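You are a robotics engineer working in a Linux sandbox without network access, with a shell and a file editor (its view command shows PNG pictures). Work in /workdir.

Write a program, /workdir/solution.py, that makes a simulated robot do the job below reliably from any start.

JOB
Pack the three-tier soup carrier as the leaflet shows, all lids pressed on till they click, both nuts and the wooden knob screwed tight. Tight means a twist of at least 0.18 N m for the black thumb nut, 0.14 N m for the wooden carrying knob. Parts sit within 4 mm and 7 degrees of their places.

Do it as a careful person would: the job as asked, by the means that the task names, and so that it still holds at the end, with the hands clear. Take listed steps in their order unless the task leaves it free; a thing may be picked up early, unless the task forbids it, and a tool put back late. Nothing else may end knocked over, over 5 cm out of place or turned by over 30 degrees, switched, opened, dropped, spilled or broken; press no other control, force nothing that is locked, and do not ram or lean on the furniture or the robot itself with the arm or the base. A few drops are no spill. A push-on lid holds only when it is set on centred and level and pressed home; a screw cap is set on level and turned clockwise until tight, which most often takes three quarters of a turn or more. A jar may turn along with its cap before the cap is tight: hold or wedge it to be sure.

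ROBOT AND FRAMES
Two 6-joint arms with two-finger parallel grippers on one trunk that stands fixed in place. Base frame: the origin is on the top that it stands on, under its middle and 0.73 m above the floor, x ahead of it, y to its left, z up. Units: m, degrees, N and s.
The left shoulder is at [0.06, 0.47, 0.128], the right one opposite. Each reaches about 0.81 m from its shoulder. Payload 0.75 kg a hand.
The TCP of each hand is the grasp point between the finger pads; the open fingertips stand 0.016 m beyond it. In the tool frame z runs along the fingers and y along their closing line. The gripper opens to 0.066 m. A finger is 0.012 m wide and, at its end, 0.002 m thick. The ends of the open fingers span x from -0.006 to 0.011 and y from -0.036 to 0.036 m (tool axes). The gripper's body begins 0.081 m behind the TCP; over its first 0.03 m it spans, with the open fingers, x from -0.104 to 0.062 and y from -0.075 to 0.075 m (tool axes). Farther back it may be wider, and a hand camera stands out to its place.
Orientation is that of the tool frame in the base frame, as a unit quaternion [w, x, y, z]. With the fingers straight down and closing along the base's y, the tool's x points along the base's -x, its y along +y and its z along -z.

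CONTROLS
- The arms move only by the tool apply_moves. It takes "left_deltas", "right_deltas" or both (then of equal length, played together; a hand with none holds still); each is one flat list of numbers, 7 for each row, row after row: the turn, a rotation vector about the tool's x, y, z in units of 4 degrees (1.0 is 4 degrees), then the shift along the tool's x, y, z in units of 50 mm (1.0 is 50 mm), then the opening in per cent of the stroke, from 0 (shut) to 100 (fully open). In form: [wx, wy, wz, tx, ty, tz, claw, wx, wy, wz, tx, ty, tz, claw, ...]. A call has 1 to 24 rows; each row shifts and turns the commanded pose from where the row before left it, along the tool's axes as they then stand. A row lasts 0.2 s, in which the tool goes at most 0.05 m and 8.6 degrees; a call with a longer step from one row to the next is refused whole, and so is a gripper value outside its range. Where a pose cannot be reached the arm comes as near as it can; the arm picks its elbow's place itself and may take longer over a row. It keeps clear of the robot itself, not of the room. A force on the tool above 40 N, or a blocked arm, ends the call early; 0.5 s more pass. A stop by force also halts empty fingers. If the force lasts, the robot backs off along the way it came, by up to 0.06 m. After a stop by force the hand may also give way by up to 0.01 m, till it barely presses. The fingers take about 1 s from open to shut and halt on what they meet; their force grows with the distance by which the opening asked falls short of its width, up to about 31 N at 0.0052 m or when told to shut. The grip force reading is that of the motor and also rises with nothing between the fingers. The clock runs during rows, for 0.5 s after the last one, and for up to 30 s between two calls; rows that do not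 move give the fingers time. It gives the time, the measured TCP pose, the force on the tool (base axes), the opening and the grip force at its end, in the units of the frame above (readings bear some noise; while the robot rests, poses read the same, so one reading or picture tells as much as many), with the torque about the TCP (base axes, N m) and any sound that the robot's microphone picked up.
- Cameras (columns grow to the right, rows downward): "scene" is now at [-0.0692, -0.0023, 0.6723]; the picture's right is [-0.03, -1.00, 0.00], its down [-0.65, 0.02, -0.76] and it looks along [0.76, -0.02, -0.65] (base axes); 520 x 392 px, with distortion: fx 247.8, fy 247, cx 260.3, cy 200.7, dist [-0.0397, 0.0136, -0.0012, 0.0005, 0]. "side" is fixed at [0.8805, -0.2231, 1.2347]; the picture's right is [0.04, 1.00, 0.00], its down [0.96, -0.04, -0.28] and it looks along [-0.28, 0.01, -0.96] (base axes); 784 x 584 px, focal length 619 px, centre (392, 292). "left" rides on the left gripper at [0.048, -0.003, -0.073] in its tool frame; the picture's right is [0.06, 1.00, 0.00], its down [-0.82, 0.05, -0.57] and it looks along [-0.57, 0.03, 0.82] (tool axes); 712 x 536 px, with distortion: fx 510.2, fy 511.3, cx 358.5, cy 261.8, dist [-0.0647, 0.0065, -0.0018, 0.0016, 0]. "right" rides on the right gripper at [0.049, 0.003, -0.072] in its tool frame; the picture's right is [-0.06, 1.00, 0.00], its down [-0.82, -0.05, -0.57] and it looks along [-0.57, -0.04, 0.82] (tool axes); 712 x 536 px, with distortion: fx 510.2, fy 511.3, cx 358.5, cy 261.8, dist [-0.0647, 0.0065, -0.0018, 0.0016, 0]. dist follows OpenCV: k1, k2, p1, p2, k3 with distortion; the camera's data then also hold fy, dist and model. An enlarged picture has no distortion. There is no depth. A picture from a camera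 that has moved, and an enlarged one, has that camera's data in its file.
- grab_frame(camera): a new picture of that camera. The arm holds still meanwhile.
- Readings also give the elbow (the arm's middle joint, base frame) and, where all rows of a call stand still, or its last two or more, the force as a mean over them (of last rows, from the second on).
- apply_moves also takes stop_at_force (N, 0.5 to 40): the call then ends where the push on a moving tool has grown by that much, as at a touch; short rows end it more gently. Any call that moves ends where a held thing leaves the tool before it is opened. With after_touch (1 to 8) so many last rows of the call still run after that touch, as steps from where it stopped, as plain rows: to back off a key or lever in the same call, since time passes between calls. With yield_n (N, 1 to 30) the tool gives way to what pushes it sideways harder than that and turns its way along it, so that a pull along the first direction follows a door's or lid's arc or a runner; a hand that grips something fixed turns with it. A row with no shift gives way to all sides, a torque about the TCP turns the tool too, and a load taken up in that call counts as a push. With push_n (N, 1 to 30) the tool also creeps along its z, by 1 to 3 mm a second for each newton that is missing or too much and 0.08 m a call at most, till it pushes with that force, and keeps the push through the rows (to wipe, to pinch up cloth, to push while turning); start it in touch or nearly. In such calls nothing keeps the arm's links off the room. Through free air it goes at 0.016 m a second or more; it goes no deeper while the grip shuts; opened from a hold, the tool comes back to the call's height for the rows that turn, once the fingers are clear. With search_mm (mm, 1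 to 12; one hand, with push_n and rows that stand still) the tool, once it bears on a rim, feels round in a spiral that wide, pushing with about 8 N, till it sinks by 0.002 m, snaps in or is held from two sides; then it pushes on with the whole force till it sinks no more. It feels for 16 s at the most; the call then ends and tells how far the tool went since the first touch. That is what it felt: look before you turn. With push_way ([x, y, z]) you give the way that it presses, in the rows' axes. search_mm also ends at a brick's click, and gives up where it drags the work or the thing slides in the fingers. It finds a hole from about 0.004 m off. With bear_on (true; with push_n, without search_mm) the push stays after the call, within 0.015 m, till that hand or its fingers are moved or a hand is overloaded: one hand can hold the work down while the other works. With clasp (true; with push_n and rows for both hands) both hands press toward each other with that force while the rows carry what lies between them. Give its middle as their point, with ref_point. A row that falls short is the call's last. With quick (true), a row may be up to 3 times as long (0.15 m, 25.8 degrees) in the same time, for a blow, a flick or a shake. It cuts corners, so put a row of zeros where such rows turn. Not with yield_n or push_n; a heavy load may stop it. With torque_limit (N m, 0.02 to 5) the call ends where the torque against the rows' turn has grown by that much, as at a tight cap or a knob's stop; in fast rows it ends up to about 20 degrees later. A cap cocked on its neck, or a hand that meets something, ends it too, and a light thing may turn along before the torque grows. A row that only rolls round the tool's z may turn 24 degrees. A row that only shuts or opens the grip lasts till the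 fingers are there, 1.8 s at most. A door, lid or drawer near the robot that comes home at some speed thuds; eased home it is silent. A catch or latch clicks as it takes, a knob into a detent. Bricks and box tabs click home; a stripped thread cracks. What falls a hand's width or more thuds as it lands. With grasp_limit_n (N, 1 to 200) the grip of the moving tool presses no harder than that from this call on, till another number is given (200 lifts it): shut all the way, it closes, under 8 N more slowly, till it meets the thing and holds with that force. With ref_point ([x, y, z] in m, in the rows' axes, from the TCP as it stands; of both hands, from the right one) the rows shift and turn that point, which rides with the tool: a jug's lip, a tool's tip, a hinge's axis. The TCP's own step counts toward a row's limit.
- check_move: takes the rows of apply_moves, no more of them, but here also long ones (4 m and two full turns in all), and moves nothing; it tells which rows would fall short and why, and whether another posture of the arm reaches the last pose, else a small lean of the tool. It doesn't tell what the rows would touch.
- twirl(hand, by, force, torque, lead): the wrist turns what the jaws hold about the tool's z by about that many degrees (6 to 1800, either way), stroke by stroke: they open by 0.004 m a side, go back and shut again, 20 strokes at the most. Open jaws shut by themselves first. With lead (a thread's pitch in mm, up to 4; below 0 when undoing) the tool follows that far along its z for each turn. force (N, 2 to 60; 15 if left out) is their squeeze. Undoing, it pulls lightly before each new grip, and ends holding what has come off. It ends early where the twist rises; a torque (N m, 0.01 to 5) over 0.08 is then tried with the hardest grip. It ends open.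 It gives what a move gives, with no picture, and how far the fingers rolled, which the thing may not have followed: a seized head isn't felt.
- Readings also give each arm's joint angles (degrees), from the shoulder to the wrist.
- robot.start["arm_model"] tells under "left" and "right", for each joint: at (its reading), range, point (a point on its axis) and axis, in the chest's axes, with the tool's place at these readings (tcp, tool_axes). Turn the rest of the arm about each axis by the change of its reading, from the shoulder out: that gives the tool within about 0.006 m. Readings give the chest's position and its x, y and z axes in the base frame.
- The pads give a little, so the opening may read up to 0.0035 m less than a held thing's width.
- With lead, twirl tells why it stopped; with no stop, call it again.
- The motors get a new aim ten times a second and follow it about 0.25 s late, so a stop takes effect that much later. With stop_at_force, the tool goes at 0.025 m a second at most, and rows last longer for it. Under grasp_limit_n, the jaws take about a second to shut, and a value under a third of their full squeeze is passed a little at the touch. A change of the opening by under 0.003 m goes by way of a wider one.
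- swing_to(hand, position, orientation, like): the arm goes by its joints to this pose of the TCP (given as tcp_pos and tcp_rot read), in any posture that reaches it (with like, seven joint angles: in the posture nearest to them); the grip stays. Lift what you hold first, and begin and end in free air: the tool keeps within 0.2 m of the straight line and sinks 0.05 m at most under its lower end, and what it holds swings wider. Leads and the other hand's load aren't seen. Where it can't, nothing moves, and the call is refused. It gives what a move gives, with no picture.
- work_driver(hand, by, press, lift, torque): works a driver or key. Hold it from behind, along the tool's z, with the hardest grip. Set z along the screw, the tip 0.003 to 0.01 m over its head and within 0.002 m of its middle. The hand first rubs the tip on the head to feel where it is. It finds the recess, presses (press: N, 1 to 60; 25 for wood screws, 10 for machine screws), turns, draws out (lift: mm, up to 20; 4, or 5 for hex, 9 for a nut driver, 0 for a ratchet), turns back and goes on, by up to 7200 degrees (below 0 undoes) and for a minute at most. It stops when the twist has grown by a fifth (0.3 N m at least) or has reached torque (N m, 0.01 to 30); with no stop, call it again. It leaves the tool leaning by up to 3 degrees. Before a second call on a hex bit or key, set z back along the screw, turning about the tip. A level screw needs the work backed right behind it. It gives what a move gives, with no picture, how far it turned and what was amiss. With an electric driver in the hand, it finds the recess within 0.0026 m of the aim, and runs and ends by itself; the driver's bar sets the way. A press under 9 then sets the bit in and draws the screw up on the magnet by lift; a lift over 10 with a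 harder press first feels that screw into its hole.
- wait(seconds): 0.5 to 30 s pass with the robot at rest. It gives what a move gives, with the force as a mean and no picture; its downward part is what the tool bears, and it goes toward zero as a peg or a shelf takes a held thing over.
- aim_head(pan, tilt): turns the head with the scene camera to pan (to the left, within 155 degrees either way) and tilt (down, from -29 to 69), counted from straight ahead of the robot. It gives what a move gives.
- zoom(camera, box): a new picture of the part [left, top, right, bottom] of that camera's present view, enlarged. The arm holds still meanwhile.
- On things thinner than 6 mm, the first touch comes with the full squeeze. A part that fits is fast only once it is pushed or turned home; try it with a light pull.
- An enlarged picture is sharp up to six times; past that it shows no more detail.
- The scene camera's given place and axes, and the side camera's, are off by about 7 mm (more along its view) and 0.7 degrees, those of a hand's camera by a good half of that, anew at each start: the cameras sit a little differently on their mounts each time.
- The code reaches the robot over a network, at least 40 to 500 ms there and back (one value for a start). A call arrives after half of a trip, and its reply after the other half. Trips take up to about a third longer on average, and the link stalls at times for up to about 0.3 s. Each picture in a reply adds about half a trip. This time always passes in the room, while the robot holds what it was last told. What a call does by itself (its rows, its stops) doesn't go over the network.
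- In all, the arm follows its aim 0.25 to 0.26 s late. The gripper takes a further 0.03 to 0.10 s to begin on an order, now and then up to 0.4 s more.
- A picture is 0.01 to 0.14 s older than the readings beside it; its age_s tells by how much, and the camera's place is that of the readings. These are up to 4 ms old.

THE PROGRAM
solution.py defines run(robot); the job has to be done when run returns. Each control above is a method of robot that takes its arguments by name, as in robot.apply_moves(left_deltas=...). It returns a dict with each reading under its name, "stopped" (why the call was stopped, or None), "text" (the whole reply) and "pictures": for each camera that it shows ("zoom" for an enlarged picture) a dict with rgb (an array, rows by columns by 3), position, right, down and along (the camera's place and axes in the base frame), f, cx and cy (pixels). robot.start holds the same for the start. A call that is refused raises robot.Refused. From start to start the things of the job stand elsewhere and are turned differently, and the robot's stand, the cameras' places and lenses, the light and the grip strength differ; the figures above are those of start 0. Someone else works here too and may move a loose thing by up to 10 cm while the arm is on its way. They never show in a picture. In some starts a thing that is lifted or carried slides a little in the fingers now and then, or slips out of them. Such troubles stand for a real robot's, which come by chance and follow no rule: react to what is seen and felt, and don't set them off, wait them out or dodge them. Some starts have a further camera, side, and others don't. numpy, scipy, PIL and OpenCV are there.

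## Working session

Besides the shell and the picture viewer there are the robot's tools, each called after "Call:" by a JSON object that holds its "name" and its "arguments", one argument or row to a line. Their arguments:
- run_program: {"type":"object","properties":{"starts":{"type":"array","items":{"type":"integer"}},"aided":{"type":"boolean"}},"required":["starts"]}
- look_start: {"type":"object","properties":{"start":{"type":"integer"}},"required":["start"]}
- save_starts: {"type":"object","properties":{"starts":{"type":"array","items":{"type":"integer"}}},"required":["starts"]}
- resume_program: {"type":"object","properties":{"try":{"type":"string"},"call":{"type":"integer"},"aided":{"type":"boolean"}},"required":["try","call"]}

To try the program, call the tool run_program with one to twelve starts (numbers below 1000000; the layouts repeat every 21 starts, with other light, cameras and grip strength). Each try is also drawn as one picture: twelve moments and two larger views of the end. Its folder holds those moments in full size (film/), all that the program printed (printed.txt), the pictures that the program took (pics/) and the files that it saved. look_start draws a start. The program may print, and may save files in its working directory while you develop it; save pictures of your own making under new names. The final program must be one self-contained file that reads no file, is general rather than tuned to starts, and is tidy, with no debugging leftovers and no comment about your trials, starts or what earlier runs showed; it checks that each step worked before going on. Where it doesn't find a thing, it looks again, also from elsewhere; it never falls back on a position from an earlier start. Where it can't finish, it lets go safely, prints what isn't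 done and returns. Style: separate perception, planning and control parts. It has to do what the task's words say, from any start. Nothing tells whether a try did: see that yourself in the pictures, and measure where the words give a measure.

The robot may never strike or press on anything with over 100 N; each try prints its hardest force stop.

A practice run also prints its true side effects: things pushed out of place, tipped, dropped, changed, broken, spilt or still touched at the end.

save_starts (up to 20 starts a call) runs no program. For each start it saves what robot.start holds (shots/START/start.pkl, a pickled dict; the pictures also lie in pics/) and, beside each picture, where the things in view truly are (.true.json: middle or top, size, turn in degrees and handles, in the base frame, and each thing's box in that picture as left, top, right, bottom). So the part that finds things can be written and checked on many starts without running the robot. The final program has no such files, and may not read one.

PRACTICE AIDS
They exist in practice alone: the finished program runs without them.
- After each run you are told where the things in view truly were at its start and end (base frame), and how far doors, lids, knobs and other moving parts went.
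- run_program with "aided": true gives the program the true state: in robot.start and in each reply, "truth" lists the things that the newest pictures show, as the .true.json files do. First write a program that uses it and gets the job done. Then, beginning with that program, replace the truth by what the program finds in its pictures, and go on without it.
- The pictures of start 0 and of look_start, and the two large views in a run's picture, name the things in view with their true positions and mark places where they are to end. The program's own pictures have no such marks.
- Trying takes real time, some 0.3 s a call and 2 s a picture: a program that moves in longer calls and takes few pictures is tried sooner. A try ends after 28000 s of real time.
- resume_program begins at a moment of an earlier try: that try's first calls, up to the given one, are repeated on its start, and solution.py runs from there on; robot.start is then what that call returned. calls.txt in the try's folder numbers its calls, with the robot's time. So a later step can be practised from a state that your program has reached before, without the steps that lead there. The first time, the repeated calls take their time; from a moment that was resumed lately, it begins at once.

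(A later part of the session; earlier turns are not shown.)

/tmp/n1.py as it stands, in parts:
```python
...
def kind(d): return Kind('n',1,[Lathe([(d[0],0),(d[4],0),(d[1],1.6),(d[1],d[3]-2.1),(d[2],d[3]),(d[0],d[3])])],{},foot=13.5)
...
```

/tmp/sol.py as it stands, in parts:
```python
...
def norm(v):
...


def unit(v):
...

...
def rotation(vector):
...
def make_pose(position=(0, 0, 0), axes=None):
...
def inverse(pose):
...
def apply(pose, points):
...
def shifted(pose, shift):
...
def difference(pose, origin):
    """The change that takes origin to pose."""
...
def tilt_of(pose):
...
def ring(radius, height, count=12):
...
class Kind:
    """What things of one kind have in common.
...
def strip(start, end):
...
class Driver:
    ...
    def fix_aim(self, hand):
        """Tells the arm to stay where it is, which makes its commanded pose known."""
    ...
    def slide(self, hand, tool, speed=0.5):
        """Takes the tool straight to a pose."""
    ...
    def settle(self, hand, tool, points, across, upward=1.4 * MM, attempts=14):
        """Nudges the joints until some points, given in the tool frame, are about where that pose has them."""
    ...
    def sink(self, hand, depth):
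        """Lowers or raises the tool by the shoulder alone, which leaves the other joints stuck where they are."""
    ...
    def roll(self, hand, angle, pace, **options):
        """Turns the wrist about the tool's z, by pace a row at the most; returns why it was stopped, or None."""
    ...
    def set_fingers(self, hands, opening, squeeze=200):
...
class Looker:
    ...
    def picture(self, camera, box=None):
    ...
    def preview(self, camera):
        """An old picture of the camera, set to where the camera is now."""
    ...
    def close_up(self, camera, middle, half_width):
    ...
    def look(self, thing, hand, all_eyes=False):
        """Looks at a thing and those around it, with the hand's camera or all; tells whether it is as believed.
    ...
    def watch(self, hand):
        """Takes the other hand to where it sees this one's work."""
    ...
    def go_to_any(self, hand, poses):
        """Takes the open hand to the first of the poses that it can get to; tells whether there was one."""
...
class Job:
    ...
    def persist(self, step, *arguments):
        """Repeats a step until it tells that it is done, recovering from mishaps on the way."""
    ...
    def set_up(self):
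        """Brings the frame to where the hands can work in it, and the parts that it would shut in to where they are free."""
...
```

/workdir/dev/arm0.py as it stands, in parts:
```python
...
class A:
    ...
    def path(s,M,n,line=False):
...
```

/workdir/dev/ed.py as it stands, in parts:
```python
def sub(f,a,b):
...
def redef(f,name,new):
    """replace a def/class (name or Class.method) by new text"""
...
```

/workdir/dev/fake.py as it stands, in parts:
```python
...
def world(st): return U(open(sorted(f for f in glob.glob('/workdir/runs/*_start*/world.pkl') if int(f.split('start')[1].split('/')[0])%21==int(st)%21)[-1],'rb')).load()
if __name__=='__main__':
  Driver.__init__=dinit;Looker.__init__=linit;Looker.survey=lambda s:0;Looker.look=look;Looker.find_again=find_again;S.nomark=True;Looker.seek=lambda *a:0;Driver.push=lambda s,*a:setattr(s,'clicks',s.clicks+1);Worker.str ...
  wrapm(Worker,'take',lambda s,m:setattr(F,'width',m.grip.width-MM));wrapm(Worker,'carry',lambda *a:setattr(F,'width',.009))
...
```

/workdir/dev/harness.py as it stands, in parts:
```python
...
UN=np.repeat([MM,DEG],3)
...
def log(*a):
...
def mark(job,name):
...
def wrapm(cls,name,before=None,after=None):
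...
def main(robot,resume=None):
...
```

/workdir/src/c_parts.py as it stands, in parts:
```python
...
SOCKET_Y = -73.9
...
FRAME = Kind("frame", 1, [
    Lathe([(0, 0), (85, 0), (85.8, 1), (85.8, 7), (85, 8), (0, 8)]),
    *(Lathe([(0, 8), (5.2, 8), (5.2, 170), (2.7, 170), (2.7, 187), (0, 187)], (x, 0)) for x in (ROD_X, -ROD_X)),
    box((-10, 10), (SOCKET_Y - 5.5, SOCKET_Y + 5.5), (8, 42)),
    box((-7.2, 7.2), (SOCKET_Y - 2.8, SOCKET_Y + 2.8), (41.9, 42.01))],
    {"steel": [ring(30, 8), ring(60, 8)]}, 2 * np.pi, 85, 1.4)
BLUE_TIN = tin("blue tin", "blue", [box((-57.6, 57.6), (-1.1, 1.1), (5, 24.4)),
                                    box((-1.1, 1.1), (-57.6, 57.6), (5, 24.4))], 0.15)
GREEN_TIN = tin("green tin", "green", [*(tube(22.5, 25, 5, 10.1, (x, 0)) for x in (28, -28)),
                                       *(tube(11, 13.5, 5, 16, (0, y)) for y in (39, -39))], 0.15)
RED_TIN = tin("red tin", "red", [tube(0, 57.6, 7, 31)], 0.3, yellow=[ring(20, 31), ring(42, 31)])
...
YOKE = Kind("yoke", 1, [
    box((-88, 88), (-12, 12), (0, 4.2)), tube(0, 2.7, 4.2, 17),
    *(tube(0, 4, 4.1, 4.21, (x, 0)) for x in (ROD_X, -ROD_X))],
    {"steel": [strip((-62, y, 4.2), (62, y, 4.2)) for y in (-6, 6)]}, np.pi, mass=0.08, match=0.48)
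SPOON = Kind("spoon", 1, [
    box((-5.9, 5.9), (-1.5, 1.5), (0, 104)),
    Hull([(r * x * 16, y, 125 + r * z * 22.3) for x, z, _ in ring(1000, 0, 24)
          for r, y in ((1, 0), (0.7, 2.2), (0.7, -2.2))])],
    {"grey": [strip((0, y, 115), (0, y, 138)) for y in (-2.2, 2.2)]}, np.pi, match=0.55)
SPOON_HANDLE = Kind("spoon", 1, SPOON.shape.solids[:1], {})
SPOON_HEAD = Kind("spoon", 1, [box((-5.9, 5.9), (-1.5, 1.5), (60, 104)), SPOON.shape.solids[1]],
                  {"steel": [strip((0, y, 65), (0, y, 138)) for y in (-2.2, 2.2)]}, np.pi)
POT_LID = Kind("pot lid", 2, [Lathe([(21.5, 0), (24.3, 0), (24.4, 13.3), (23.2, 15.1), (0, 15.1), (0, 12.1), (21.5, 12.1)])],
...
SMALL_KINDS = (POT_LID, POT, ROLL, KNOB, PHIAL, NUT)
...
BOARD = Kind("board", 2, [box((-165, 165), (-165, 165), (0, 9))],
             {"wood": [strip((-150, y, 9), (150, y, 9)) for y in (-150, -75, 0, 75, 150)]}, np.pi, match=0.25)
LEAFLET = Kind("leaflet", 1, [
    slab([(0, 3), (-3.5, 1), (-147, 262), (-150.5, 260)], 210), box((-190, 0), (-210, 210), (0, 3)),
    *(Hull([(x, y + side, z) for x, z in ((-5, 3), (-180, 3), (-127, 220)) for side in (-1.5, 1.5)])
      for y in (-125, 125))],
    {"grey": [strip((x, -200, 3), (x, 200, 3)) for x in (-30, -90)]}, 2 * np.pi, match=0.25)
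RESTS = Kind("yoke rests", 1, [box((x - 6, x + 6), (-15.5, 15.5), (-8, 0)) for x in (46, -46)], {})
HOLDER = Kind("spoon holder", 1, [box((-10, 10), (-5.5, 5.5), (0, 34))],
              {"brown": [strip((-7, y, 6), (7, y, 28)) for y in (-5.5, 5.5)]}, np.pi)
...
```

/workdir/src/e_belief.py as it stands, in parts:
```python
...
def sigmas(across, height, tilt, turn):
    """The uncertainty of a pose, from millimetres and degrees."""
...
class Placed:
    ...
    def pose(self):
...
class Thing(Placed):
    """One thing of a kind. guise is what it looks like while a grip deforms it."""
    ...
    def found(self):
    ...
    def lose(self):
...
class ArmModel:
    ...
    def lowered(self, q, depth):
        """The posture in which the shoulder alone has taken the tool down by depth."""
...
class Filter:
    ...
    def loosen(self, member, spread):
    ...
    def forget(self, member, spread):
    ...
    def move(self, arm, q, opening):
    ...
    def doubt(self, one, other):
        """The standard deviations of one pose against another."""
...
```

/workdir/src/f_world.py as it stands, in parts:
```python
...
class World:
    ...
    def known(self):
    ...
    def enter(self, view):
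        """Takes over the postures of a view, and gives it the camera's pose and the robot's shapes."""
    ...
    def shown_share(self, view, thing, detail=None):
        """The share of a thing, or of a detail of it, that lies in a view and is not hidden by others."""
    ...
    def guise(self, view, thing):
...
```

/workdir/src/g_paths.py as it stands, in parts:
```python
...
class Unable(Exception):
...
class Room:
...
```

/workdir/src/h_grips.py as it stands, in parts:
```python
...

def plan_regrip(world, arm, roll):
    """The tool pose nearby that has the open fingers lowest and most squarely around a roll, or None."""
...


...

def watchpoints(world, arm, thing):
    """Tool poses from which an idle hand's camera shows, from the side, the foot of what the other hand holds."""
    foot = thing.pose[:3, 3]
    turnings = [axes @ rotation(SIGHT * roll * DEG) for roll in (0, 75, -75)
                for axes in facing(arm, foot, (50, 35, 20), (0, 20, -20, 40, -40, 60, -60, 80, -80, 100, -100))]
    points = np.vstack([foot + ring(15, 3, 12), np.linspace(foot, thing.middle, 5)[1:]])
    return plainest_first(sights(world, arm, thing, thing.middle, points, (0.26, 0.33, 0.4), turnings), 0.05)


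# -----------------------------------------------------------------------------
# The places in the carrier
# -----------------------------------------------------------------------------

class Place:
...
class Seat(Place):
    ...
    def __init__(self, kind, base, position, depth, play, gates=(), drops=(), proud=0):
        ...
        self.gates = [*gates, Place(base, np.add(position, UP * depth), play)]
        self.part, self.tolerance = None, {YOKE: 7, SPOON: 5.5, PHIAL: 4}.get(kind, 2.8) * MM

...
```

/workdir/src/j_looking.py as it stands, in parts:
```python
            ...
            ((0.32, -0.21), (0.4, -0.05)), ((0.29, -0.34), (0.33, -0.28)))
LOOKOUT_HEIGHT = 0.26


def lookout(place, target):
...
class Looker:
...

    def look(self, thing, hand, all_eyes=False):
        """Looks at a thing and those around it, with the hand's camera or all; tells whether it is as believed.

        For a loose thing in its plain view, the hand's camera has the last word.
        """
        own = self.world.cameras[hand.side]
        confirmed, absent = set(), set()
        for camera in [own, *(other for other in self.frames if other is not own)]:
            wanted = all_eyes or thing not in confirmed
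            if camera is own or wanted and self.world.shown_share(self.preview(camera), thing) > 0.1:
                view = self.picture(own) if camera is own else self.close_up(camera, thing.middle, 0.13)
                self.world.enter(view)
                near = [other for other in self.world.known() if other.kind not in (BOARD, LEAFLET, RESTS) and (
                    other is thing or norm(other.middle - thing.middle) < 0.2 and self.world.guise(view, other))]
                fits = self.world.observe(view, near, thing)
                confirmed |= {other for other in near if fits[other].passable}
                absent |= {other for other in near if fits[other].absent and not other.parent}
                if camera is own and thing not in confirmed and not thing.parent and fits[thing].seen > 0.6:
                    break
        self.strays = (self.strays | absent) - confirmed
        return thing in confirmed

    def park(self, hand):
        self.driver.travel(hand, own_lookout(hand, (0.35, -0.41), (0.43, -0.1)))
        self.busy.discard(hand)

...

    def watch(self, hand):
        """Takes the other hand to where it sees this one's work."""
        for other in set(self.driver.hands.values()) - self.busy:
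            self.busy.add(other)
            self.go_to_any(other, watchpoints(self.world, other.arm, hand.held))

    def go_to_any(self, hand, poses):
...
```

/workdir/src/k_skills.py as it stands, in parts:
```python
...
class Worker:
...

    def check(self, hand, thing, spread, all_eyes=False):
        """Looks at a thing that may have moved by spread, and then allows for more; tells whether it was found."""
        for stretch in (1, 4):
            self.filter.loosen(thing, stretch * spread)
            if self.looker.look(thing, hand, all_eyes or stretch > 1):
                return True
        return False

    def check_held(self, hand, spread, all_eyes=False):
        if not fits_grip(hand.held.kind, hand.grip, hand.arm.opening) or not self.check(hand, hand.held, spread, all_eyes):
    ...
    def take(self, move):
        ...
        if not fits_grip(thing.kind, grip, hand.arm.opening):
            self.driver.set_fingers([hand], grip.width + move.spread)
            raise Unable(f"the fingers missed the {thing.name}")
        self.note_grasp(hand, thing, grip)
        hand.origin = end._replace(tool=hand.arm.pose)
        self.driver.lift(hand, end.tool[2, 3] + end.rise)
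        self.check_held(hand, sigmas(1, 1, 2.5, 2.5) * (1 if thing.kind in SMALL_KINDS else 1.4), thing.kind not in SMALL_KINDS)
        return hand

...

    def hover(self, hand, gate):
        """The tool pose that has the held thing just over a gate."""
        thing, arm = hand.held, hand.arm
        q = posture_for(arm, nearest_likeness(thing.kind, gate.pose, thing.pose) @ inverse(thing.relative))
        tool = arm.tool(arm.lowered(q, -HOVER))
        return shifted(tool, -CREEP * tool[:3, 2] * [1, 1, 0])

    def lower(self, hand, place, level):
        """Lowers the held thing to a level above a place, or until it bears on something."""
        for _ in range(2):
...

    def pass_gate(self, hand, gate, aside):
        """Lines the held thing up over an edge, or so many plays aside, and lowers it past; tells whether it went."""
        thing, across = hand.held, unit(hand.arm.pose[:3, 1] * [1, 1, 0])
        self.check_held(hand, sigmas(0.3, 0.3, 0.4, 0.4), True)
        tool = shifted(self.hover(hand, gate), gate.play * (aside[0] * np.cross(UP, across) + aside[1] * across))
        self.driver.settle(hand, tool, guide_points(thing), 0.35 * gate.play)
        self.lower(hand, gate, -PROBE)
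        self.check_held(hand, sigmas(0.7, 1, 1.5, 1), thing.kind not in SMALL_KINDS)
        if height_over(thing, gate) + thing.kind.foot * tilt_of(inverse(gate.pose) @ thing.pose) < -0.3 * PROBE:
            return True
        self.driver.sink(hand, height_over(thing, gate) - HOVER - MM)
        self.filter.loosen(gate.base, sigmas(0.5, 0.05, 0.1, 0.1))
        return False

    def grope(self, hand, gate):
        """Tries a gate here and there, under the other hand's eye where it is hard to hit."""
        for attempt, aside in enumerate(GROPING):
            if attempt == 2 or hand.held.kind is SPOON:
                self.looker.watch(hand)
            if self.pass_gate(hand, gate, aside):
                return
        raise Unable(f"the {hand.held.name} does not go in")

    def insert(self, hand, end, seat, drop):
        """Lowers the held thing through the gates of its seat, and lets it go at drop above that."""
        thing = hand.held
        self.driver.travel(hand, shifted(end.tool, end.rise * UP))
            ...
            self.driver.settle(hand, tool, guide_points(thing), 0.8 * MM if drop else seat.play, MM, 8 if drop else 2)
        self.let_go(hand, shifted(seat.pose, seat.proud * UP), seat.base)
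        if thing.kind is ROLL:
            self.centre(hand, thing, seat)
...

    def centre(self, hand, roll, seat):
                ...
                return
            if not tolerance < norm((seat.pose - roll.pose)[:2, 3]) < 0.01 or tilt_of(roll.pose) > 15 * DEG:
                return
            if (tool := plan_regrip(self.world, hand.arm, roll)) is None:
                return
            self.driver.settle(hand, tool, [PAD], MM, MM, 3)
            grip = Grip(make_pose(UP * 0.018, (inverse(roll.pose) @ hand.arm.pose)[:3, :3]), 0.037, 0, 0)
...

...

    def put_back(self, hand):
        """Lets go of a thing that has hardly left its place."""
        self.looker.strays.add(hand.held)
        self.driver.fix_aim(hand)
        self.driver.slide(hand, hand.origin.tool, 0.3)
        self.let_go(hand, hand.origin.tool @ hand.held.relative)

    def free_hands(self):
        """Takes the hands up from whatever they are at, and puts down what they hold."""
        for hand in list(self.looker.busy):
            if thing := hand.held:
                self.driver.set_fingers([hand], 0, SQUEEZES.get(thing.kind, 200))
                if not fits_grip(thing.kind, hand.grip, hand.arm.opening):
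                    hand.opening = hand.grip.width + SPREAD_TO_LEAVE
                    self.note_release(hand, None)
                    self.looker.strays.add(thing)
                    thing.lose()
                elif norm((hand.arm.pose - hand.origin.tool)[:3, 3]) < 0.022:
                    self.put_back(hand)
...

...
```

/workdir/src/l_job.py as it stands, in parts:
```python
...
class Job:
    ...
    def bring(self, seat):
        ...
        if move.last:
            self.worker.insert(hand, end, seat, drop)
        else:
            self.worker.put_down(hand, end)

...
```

```bash
cd /workdir && cat > /tmp/e.py <<'E'
from ed import *
sub('c','''for r, y in ((1, 0), (0.7, 2.2), (0.7, -2.2))])],''','''for r, y in ((1, 0), (0.75, 2), (0.75, -2), (0.25, 2.9), (0.25, -2.9))])],''')
sub('c','''    box((-5.9, 5.9), (-1.5, 1.5), (0, 104)),''','''    box((-5.9, 5.9), (-1.5, 1.5), (0, 103.3)),''')
sub('c','''{"grey": [strip((0, y, 115), (0, y, 138)) for y in (-2.2, 2.2)]}''','''{"grey": [strip((0, y, 115), (0, y, 138)) for y in (-2.9, 2.9)]}''')
sub('c','''(0, y, 138)) for y in (-2.2, 2.2)]}, np.pi)''','''(0, y, 138)) for y in (-2.9, 2.9)]}, np.pi)''')
redef('h','watchpoints','''def watchpoints(world, arm, thing):
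    """Tool poses from which an idle hand's camera shows the foot of what the other hand holds, at best from a new side."""
    def sameness(pose):
        ways = [unit((apply(tool, CAMERA_IN_TOOL) - foot)[:2]) for tool in (pose, arm.pose)]
        return max(ways[0] @ ways[1] - np.cos(40 * DEG), 0)

    foot = thing.pose[:3, 3]
    turnings = [axes @ rotation(SIGHT * roll * DEG) for roll in (0, 75, -75)
                for axes in facing(arm, foot, (50, 35, 20), (0, 20, -20, 40, -40, 60, -60, 80, -80, 100, -100))]
    points = np.vstack([foot + ring(15, 3, 12), np.linspace(foot, thing.middle, 5)[1:]])
    options = sights(world, arm, thing, 0.6 * foot + 0.4 * thing.middle, points, (0.24, 0.31, 0.4), turnings)
    return plainest_first(((hidden + sameness(pose), pose) for hidden, pose in options), 0.05)
''')
redef('j','Looker.look','''    def look(self, thing, hand, all_eyes=False):
        """Looks at a thing and those around it, with the hand's camera or all; tells how far it is borne out.

        For a loose thing in its plain view, the hand's camera has the last word.
        """
        own = self.world.cameras[hand.side]
        confirmed, absent, verdicts = set(), set(), []
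        for camera in [own, *(other for other in self.frames if other is not own)]:
            wanted = all_eyes or thing not in confirmed
            if camera is own or wanted and self.world.shown_share(self.preview(camera), thing) > 0.1:
                view = self.picture(own) if camera is own else self.close_up(camera, thing.middle, 0.13)
                self.world.enter(view)
                near = [other for other in self.world.known() if other.kind not in (BOARD, LEAFLET, RESTS) and (
                    other is thing or norm(other.middle - thing.middle) < 0.2 and self.world.guise(view, other))]
                fits = self.world.observe(view, near, thing)
                verdicts.append(fits[thing])
                confirmed |= {other for other in near if fits[other].passable}
                absent |= {other for other in near if fits[other].absent and not other.parent}
                if camera is own and thing not in confirmed and not thing.parent and fits[thing].seen > 0.6:
                    break
        self.strays = (self.strays | absent) - confirmed
        if thing not in confirmed:
            return MISSING
        return SURE if verdicts[0].passable or all(fit.passable or fit.seen < 0.8 for fit in verdicts) else DISPUTED
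''')
sub('j','''LOOKOUT_HEIGHT = 0.26
''','''LOOKOUT_HEIGHT = 0.26
MISSING, DISPUTED, SURE = range(3)
''')
redef('j','Looker.watch','''    def watch(self, hand):
        """Takes the other hand to where it sees this one's work anew."""
        for other in set(self.driver.hands.values()) - {hand}:
            self.busy.add(other)
            self.go_to_any(other, watchpoints(self.world, other.arm, hand.held))
''')
redef('k','Worker.check','''    def check(self, hand, thing, spread, all_eyes=False):
        """Looks at a thing that may have moved by spread, and then allows for more; tells whether it was found."""
        verdicts = []
        for stretch in (1, 4):
            if SURE not in verdicts:
                self.filter.loosen(thing, stretch * spread)
                verdicts.append(self.looker.look(thing, hand, all_eyes or stretch > 1))
        return max(verdicts) != MISSING
''')
redef('k','Worker.hover','''    def hover(self, hand, gate):
        """The tool pose that has the held thing just over a gate."""
        thing, arm = hand.held, hand.arm
        q = posture_for(arm, nearest_likeness(thing.kind, gate.pose, thing.pose) @ inverse(thing.relative))
        if Room(self.world, arm, with_other_arm=False).around_links(q) < -3 * MM:
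            raise Unable(f"there is no room for the arm as the {thing.name} lies in the hand")
        tool = arm.tool(arm.lowered(q, -HOVER))
        return shifted(tool, -CREEP * tool[:3, 2] * [1, 1, 0])
''')
redef('k','Worker.pass_gate','''    def pass_gate(self, hand, gate, aside):
        """Lines the held thing up over an edge, or so many plays aside, and lowers it past; tells whether it went."""
        thing, across = hand.held, unit(hand.arm.pose[:3, 1] * [1, 1, 0])
        tool = shifted(self.hover(hand, gate), gate.play * (aside[0] * np.cross(UP, across) + aside[1] * across))
        self.driver.settle(hand, tool, guide_points(thing), 0.35 * gate.play)
        self.lower(hand, gate, -PROBE)
        self.check_held(hand, sigmas(0.7, 1, 1.5, 1), thing.kind not in SMALL_KINDS)
        below = height_over(thing, gate) + thing.kind.foot * tilt_of(inverse(gate.pose) @ thing.pose) < -0.3 * PROBE
        if below and norm((thing.pose - gate.pose)[:2, 3]) < gate.play + 4.2 * MM:
            return True
        self.driver.sink(hand, height_over(thing, gate) - HOVER - MM)
        self.filter.loosen(gate.base, sigmas(0.5, 0.05, 0.1, 0.1))
        return False
''')
redef('k','Worker.grope','''    def grope(self, hand, gate):
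        """Tries a gate here and there. Where it is hard to hit, the other hand looks on from two sides."""
        for attempt, aside in enumerate(GROPING):
            watched = attempt == 2 or hand.held.kind is SPOON
            for share in (1, 0.3)[:1 + watched]:
                if watched:
                    self.looker.watch(hand)
                self.check_held(hand, share * sigmas(0.3, 0.3, 0.4, 0.4), True)
            if self.pass_gate(hand, gate, aside):
                return
        raise Unable(f"the {hand.held.name} does not go in")
''')
sub('k','''        self.let_go(hand, shifted(seat.pose, seat.proud * UP), seat.base)
''','''        self.let_go(hand, shifted(seat.pose, seat.proud * UP), seat.base if seat.base.seated else None)
''')
sub('k','''            self.driver.set_fingers([hand], grip.width + move.spread)
            raise Unable(f"the fingers missed the {thing.name}")
''','''            self.driver.set_fingers([hand], grip.width + move.spread)
            self.looker.strays.add(thing)
            if len(thing.grips_tried) % 3 == 0 and not thing.parent:
                thing.lose()
            raise Unable(f"the fingers missed the {thing.name}")
''')
redef('k','Worker.screw','''    def follow_carrier(self, hand, seat):
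        """Where a part that is on its stud seems to have moved aside, finds out how the whole carrier has moved."""
        frame, yoke = self.world.of(FRAME, YOKE)
        aside = (seat.part.pose - seat.pose)[:3, 3] * [1, 1, 0]
        if norm(aside) > 4 * MM:
            frame.relative = shifted(frame.relative, aside)
            seat.part.relative = make_pose([*seat.relative[:2, 3], seat.part.relative[2, 3]])
            self.filter.forget(seat.part, sigmas(0.2, 0.7, 0.7, 0.1))
            self.filter.loosen(frame, sigmas(0.6, 0, 0, 0.5) * norm(aside) / MM)
            self.looker.look(yoke, hand, True)

    def screw(self, seat):
        """Runs a nut or the knob down with a light grip and tightens it with a hard one; tells whether it is tight."""
        thing = seat.part
        hand, grip, end = self.approach(thing)
        offset, room = end.tool[:3, 3] - thing.pose[:3, 3], Room(self.world, hand.arm)
        drag, stops = np.sin(tilt_of(end.tool)) * SLANT_DRAG, []
        most = seat.turned + 1.6 * THREAD_TURN
        while stops[-3:] != [True] * 3 and seat.turned < most:
            tool, nearly_tight = make_pose(thing.pose[:3, 3] + offset, end.tool[:3, :3]), any(stops[-3:])
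            span = stroke_range(room, tool, hand.opening, 0.1 if seat.turned < np.pi else 0.15 if nearly_tight else 0.25)
            if nearly_tight or seat.turned > 1.25 * THREAD_TURN:
                effort = (200, TIGHTENING_TORQUES[thing.kind] + 2 * drag, (2 if nearly_tight else 8) * DEG)
            else:
                effort = (14, 0.1 + drag, 13.5 * DEG)
            if nearly_tight:
                span = np.clip(span, -25 * DEG, 25 * DEG)
            rolled, stopped = self.stroke(hand, thing, grip, tool, span, *effort)
            seat.turned += max(rolled, 10 * DEG)
            stops.append(stopped)
            carrier_spread = sigmas(2, 0.01, 0.01, 2.5) if stopped or nearly_tight else sigmas(0.6, 0.01, 0.01, 0.4)
            self.filter.loosen(self.world.of(FRAME)[0], carrier_spread)
            self.check_standing(hand, thing, sigmas(0.2, 0.7, 0.7, 0.1), stopped)
            if seat.turned > 0.5 * THREAD_TURN:
                self.follow_carrier(hand, seat)
        self.wind(hand, end.tool)
        self.withdraw(hand, end, seat)
        return seat.holds_part() and any(stops)
''')
sub('h','''        self.part, self.tolerance = None, {YOKE''','''        self.part, self.turned, self.tolerance = None, 0.0, {YOKE''')
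sub('l','''            self.worker.insert(hand, end, seat, drop)
''','''            seat.turned = 0.0
            self.worker.insert(hand, end, seat, drop)
''')
redef('k','Worker.put_back','''    def put_back(self, hand):
        """Lets go of a thing that has hardly left its place."""
        self.looker.strays.add(hand.held)
        self.driver.fix_aim(hand)
        self.driver.slide(hand, hand.origin.tool, 0.3)
        self.let_go(hand, hand.origin.tool @ hand.held.relative)

    def note_loss(self, hand):
        """What slips out while the hand is still above its place is first looked for there."""
        thing, place = hand.held, hand.origin.tool @ hand.held.relative
        hand.opening = hand.grip.width + SPREAD_TO_LEAVE
        self.note_release(hand, None)
        self.looker.strays.add(thing)
        if norm((thing.pose - place)[:2, 3]) < 0.01:
            thing.relative = place
        else:
            thing.lose()
''')
sub('k','''                    hand.opening = hand.grip.width + SPREAD_TO_LEAVE
                    self.note_release(hand, None)
                    self.looker.strays.add(thing)
                    thing.lose()
''','''                    self.note_loss(hand)
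''')
sub('k','''            if not tolerance < norm((seat.pose - roll.pose)[:2, 3]) < 0.01 or tilt_of(roll.pose) > 15 * DEG:
                return
            if (tool := plan_regrip(self.world, hand.arm, roll)) is None:
                return
''','''            miss = norm((seat.pose - roll.pose)[:2, 3])
            if not tolerance < miss < 0.01 or tilt_of(roll.pose) > 15 * DEG:
                return
            if (tool := plan_regrip(self.world, hand.arm, roll, miss > tolerance + 0.8 * MM)) is None:
                return
''')
redef('h','plan_regrip','''def plan_regrip(world, arm, roll, urgent):
    """The tool pose nearby that has the open fingers lowest around a roll, or None. A high grip may squeeze it away."""
    room, tips = Room(world, arm, roll), apply(arm.pose, FINGER_CORNERS)[:, 2].min()
    aside = (roll.middle - apply(arm.pose, PAD))[:2]
    tools = (shifted(arm.pose, [*(share * aside), roll.pose[2, 3] + height * MM - tips])
             for share in (1, 0.7)[:1 + urgent] for height in (14, 16, 18, 20, 22)[:3 + 2 * urgent])
    return next((tool for tool in tools if tightness(*room.around_hand(tool, arm.opening)) < 5), None)
''')
E
./py /tmp/e.py; cat > dev/spoonexp.py <<'E'
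"""short try: frame, tins, lid, yoke, then the spoon back and forth with several grips"""
from harness import *
def phantom(job,seat):
    t=seat.part=loose(job.world,seat.kind)[0];job.world.things.append(u:=Thing(Kind('ghost',1,seat.kind.shape.solids,{})));u.slots=t.slots;u.relative=t.pose
    t.relative,t.parent,t.seated=seat.relative,seat.base,True
def run_(job):
    W=job.world;w=job.worker
    job.persist(job.find_things);job.set_up()
    for seat in leaflet_seats(job.frame):
        if seat.kind in (BLUE_TIN,GREEN_TIN,RED_TIN,YOKE): job.complete(seat)
    depths=np.roll([130,124,119],int(abs(job.frame.pose[0,3])*1e5)%3)
    sp=W.of(SPOON)[0]
    for i,z in enumerate(depths):
        for base,pos in ((job.frame,(0,SOCKET_Y,8)),(W.of(HOLDER)[0],(0,0,0)))[:1+(i<2)]:
            GRIPS[SPOON]=grips_at((0,0,z if base is job.frame else 130),(0,180),4.4);sp.grips_tried=[];sp.seated=False
            log('TRIAL',z,base.name);seat=spoon_seat(base,pos);job.persist(job.fill,seat,0);mark(job,'spoon')
Job.run=run_
wrapm(Worker,'check_held',None,lambda c,r,s,h,*a:h.held.kind is SPOON and log('  INHAND',difference(h.grip.tool@h.held.relative,np.eye(4))/UN,s.filter.doubt(h.held,s.world.of(FRAME)[0])[:3]/MM))
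E
cat > solution.py <<'E'
import sys;sys.path.insert(0,'/workdir/dev')
from spoonexp import *
def run(robot):
    main(robot)
E
cat fk; sed -n 1,25p dev/fake*.py | cut -c1-200; ls dev
```

```text
#!/bin/bash
# fk starts...: noisy dry runs on two cores
cd /workdir; echo "$@" | tr ' ' '\n' | xargs -P2 -n1 ./py dev/fake.py > /tmp/fk.txt 2>&1; cut -c1-230 /tmp/fk.txt | head -${N:-36}
"""blind dry run: python dev/fake.py S  (log in /tmp/fakeS/log.txt)"""
import sys;sys.path.insert(0,'/workdir/dev')
from harness import *
import harness
class Fake:
    class Refused(Exception): pass
    def __init__(s,W):
        s.C={h:a.chain for h,a in W.arms.items()};s.q={h:a.q.copy() for h,a in W.arms.items()};s.cmd={h:s.C[h].tool(s.q[h]) for h in SIDES};s.o={h:FULL_OPENING for h in SIDES};s.t=0;s.W=W;s.width=0;s.
    def read(s):
        r=dict(clock=s.t,stopped=None,text='clock')
        for h in SIDES:
            T,Pp,_=s.C[h].links(s.q[h]);r.update({h+'_tcp_pos':T[:3,3],h+'_tcp_rot':np.roll(Rotation.from_matrix(T[:3,:3]).as_quat(),1),h+'_elbow':Pp[2],h+'_opening':s.o[h],h+'_joint angles':np.insert
        return r
    def swing_to(s,hand,position,orientation,like): s.cmd[hand]=make_pose(position,Rotation.from_quat(np.roll(orientation,-1)).as_matrix());return s.apply_moves(noise=.05,**{hand+'_deltas':[0]*6+[s.o[
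    def wait(s,seconds): s.t+=seconds;return s.read()
    def apply_moves(s,**a):
        for h in SIDES:
            R=np.reshape(a.get(h+'_deltas',[]),(-1,7));assert len(R)<=24
            if len(R): s.t+=len(R)*.2+.8
            for r in R:
                assert norm(r[3:6])<=1 and (norm(r[:3])*4<=8.6*(1+2*a.get('quick',0)) or abs(r[2])<=6 and norm(r[[0,1,3,4,5]])<1e-6),r
                s.cmd[h]=s.cmd[h]@make_pose(r[3:6]*.05,rotation(r[:3]*4*DEG));c=s.C[h].joints(s.cmd[h]);t=s.C[h].weight_torques(c,s.W.arms[h].load);c=c+GIVE*t+rng.normal(size=6)*a.get('noise',.12)*DEG
                s.q[h]=np.clip(s.q[h],c-b,c+b);s.o[h]=r[6]/100*FULL_OPENING or s.width
            if len(R)>8 and s.W.arms[h].load and s.W.arms[h].load[0]<.5 and rng.random()<.004:
                s.width=0;log('FAKE slip');return dict(s.read(),stopped='the held thing left the tool')
__pycache__
anchor.py
arm0.py
bun.pkl
bun.py
cal1.pkl
cal1.py
cal2.py
cal3.py
colours.py
cr.py
crop.py
crops.py
dims.py
dims2.py
e1.py
e2.py
e3.py
e4.py
e5.py
ed.py
exp_servo.py
exp_survey.py
fake.py
feas.py
fing.pkl
fing.py
fing2.py
fing3.py
fing4.py
gates.py
harness.py
hough.py
inject.py
k0.py
kick.py
off.py
off2.py
off3.py
off4.py
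ortho.py
ov.py
par.json
post.py
q40.py
q40b.py
q43.py
q43b.py
q45.py
q48.py
q48b.py
q48c.py
q59.py
q59b.py
q61.py
qs.py
reh.py
rests.py
rolls.py
rollst.py
rs.py
rv.py
shp.py
sp.py
spoonexp.py
srch.py
srv.py
st.py
stair.py
stance.py
stn.py
stn2.py
stn3.py
strk.py
stub.py
sv.py
sw.py
sw2.py
sw3.py
top.py
tr.py
tri.py
vis.py
why.py
```

```bash
cd /workdir && grep -n "look" dev/fake.py | cut -c1-220; sed -i '/^def phantom/,+2d' dev/spoonexp.py; (time ./fk 0 7) 2>&1 | tail -12
```

```text
29:def look(s,t,hand,all_eyes=False):
50:  Driver.__init__=dinit;Looker.__init__=linit;Looker.survey=lambda s:0;Looker.look=look;Looker.find_again=find_again;S.nomark=True;Looker.seek=lambda *a:0;Driver.push=lambda s,*a:setattr(s,'clicks',s.clicks+1);Worker.
0 calls 829 cpu 110 moves 26 strokes 33 ['m', 'b'] {}
7 calls 851 cpu 215 moves 28 strokes 34 ['m', 'b', 'b', 'b', 's', 'b'] {'or reach for the hand at the pot lid': 1}

real	3m35.744s
user	5m22.857s
sys	0m0.909s
```

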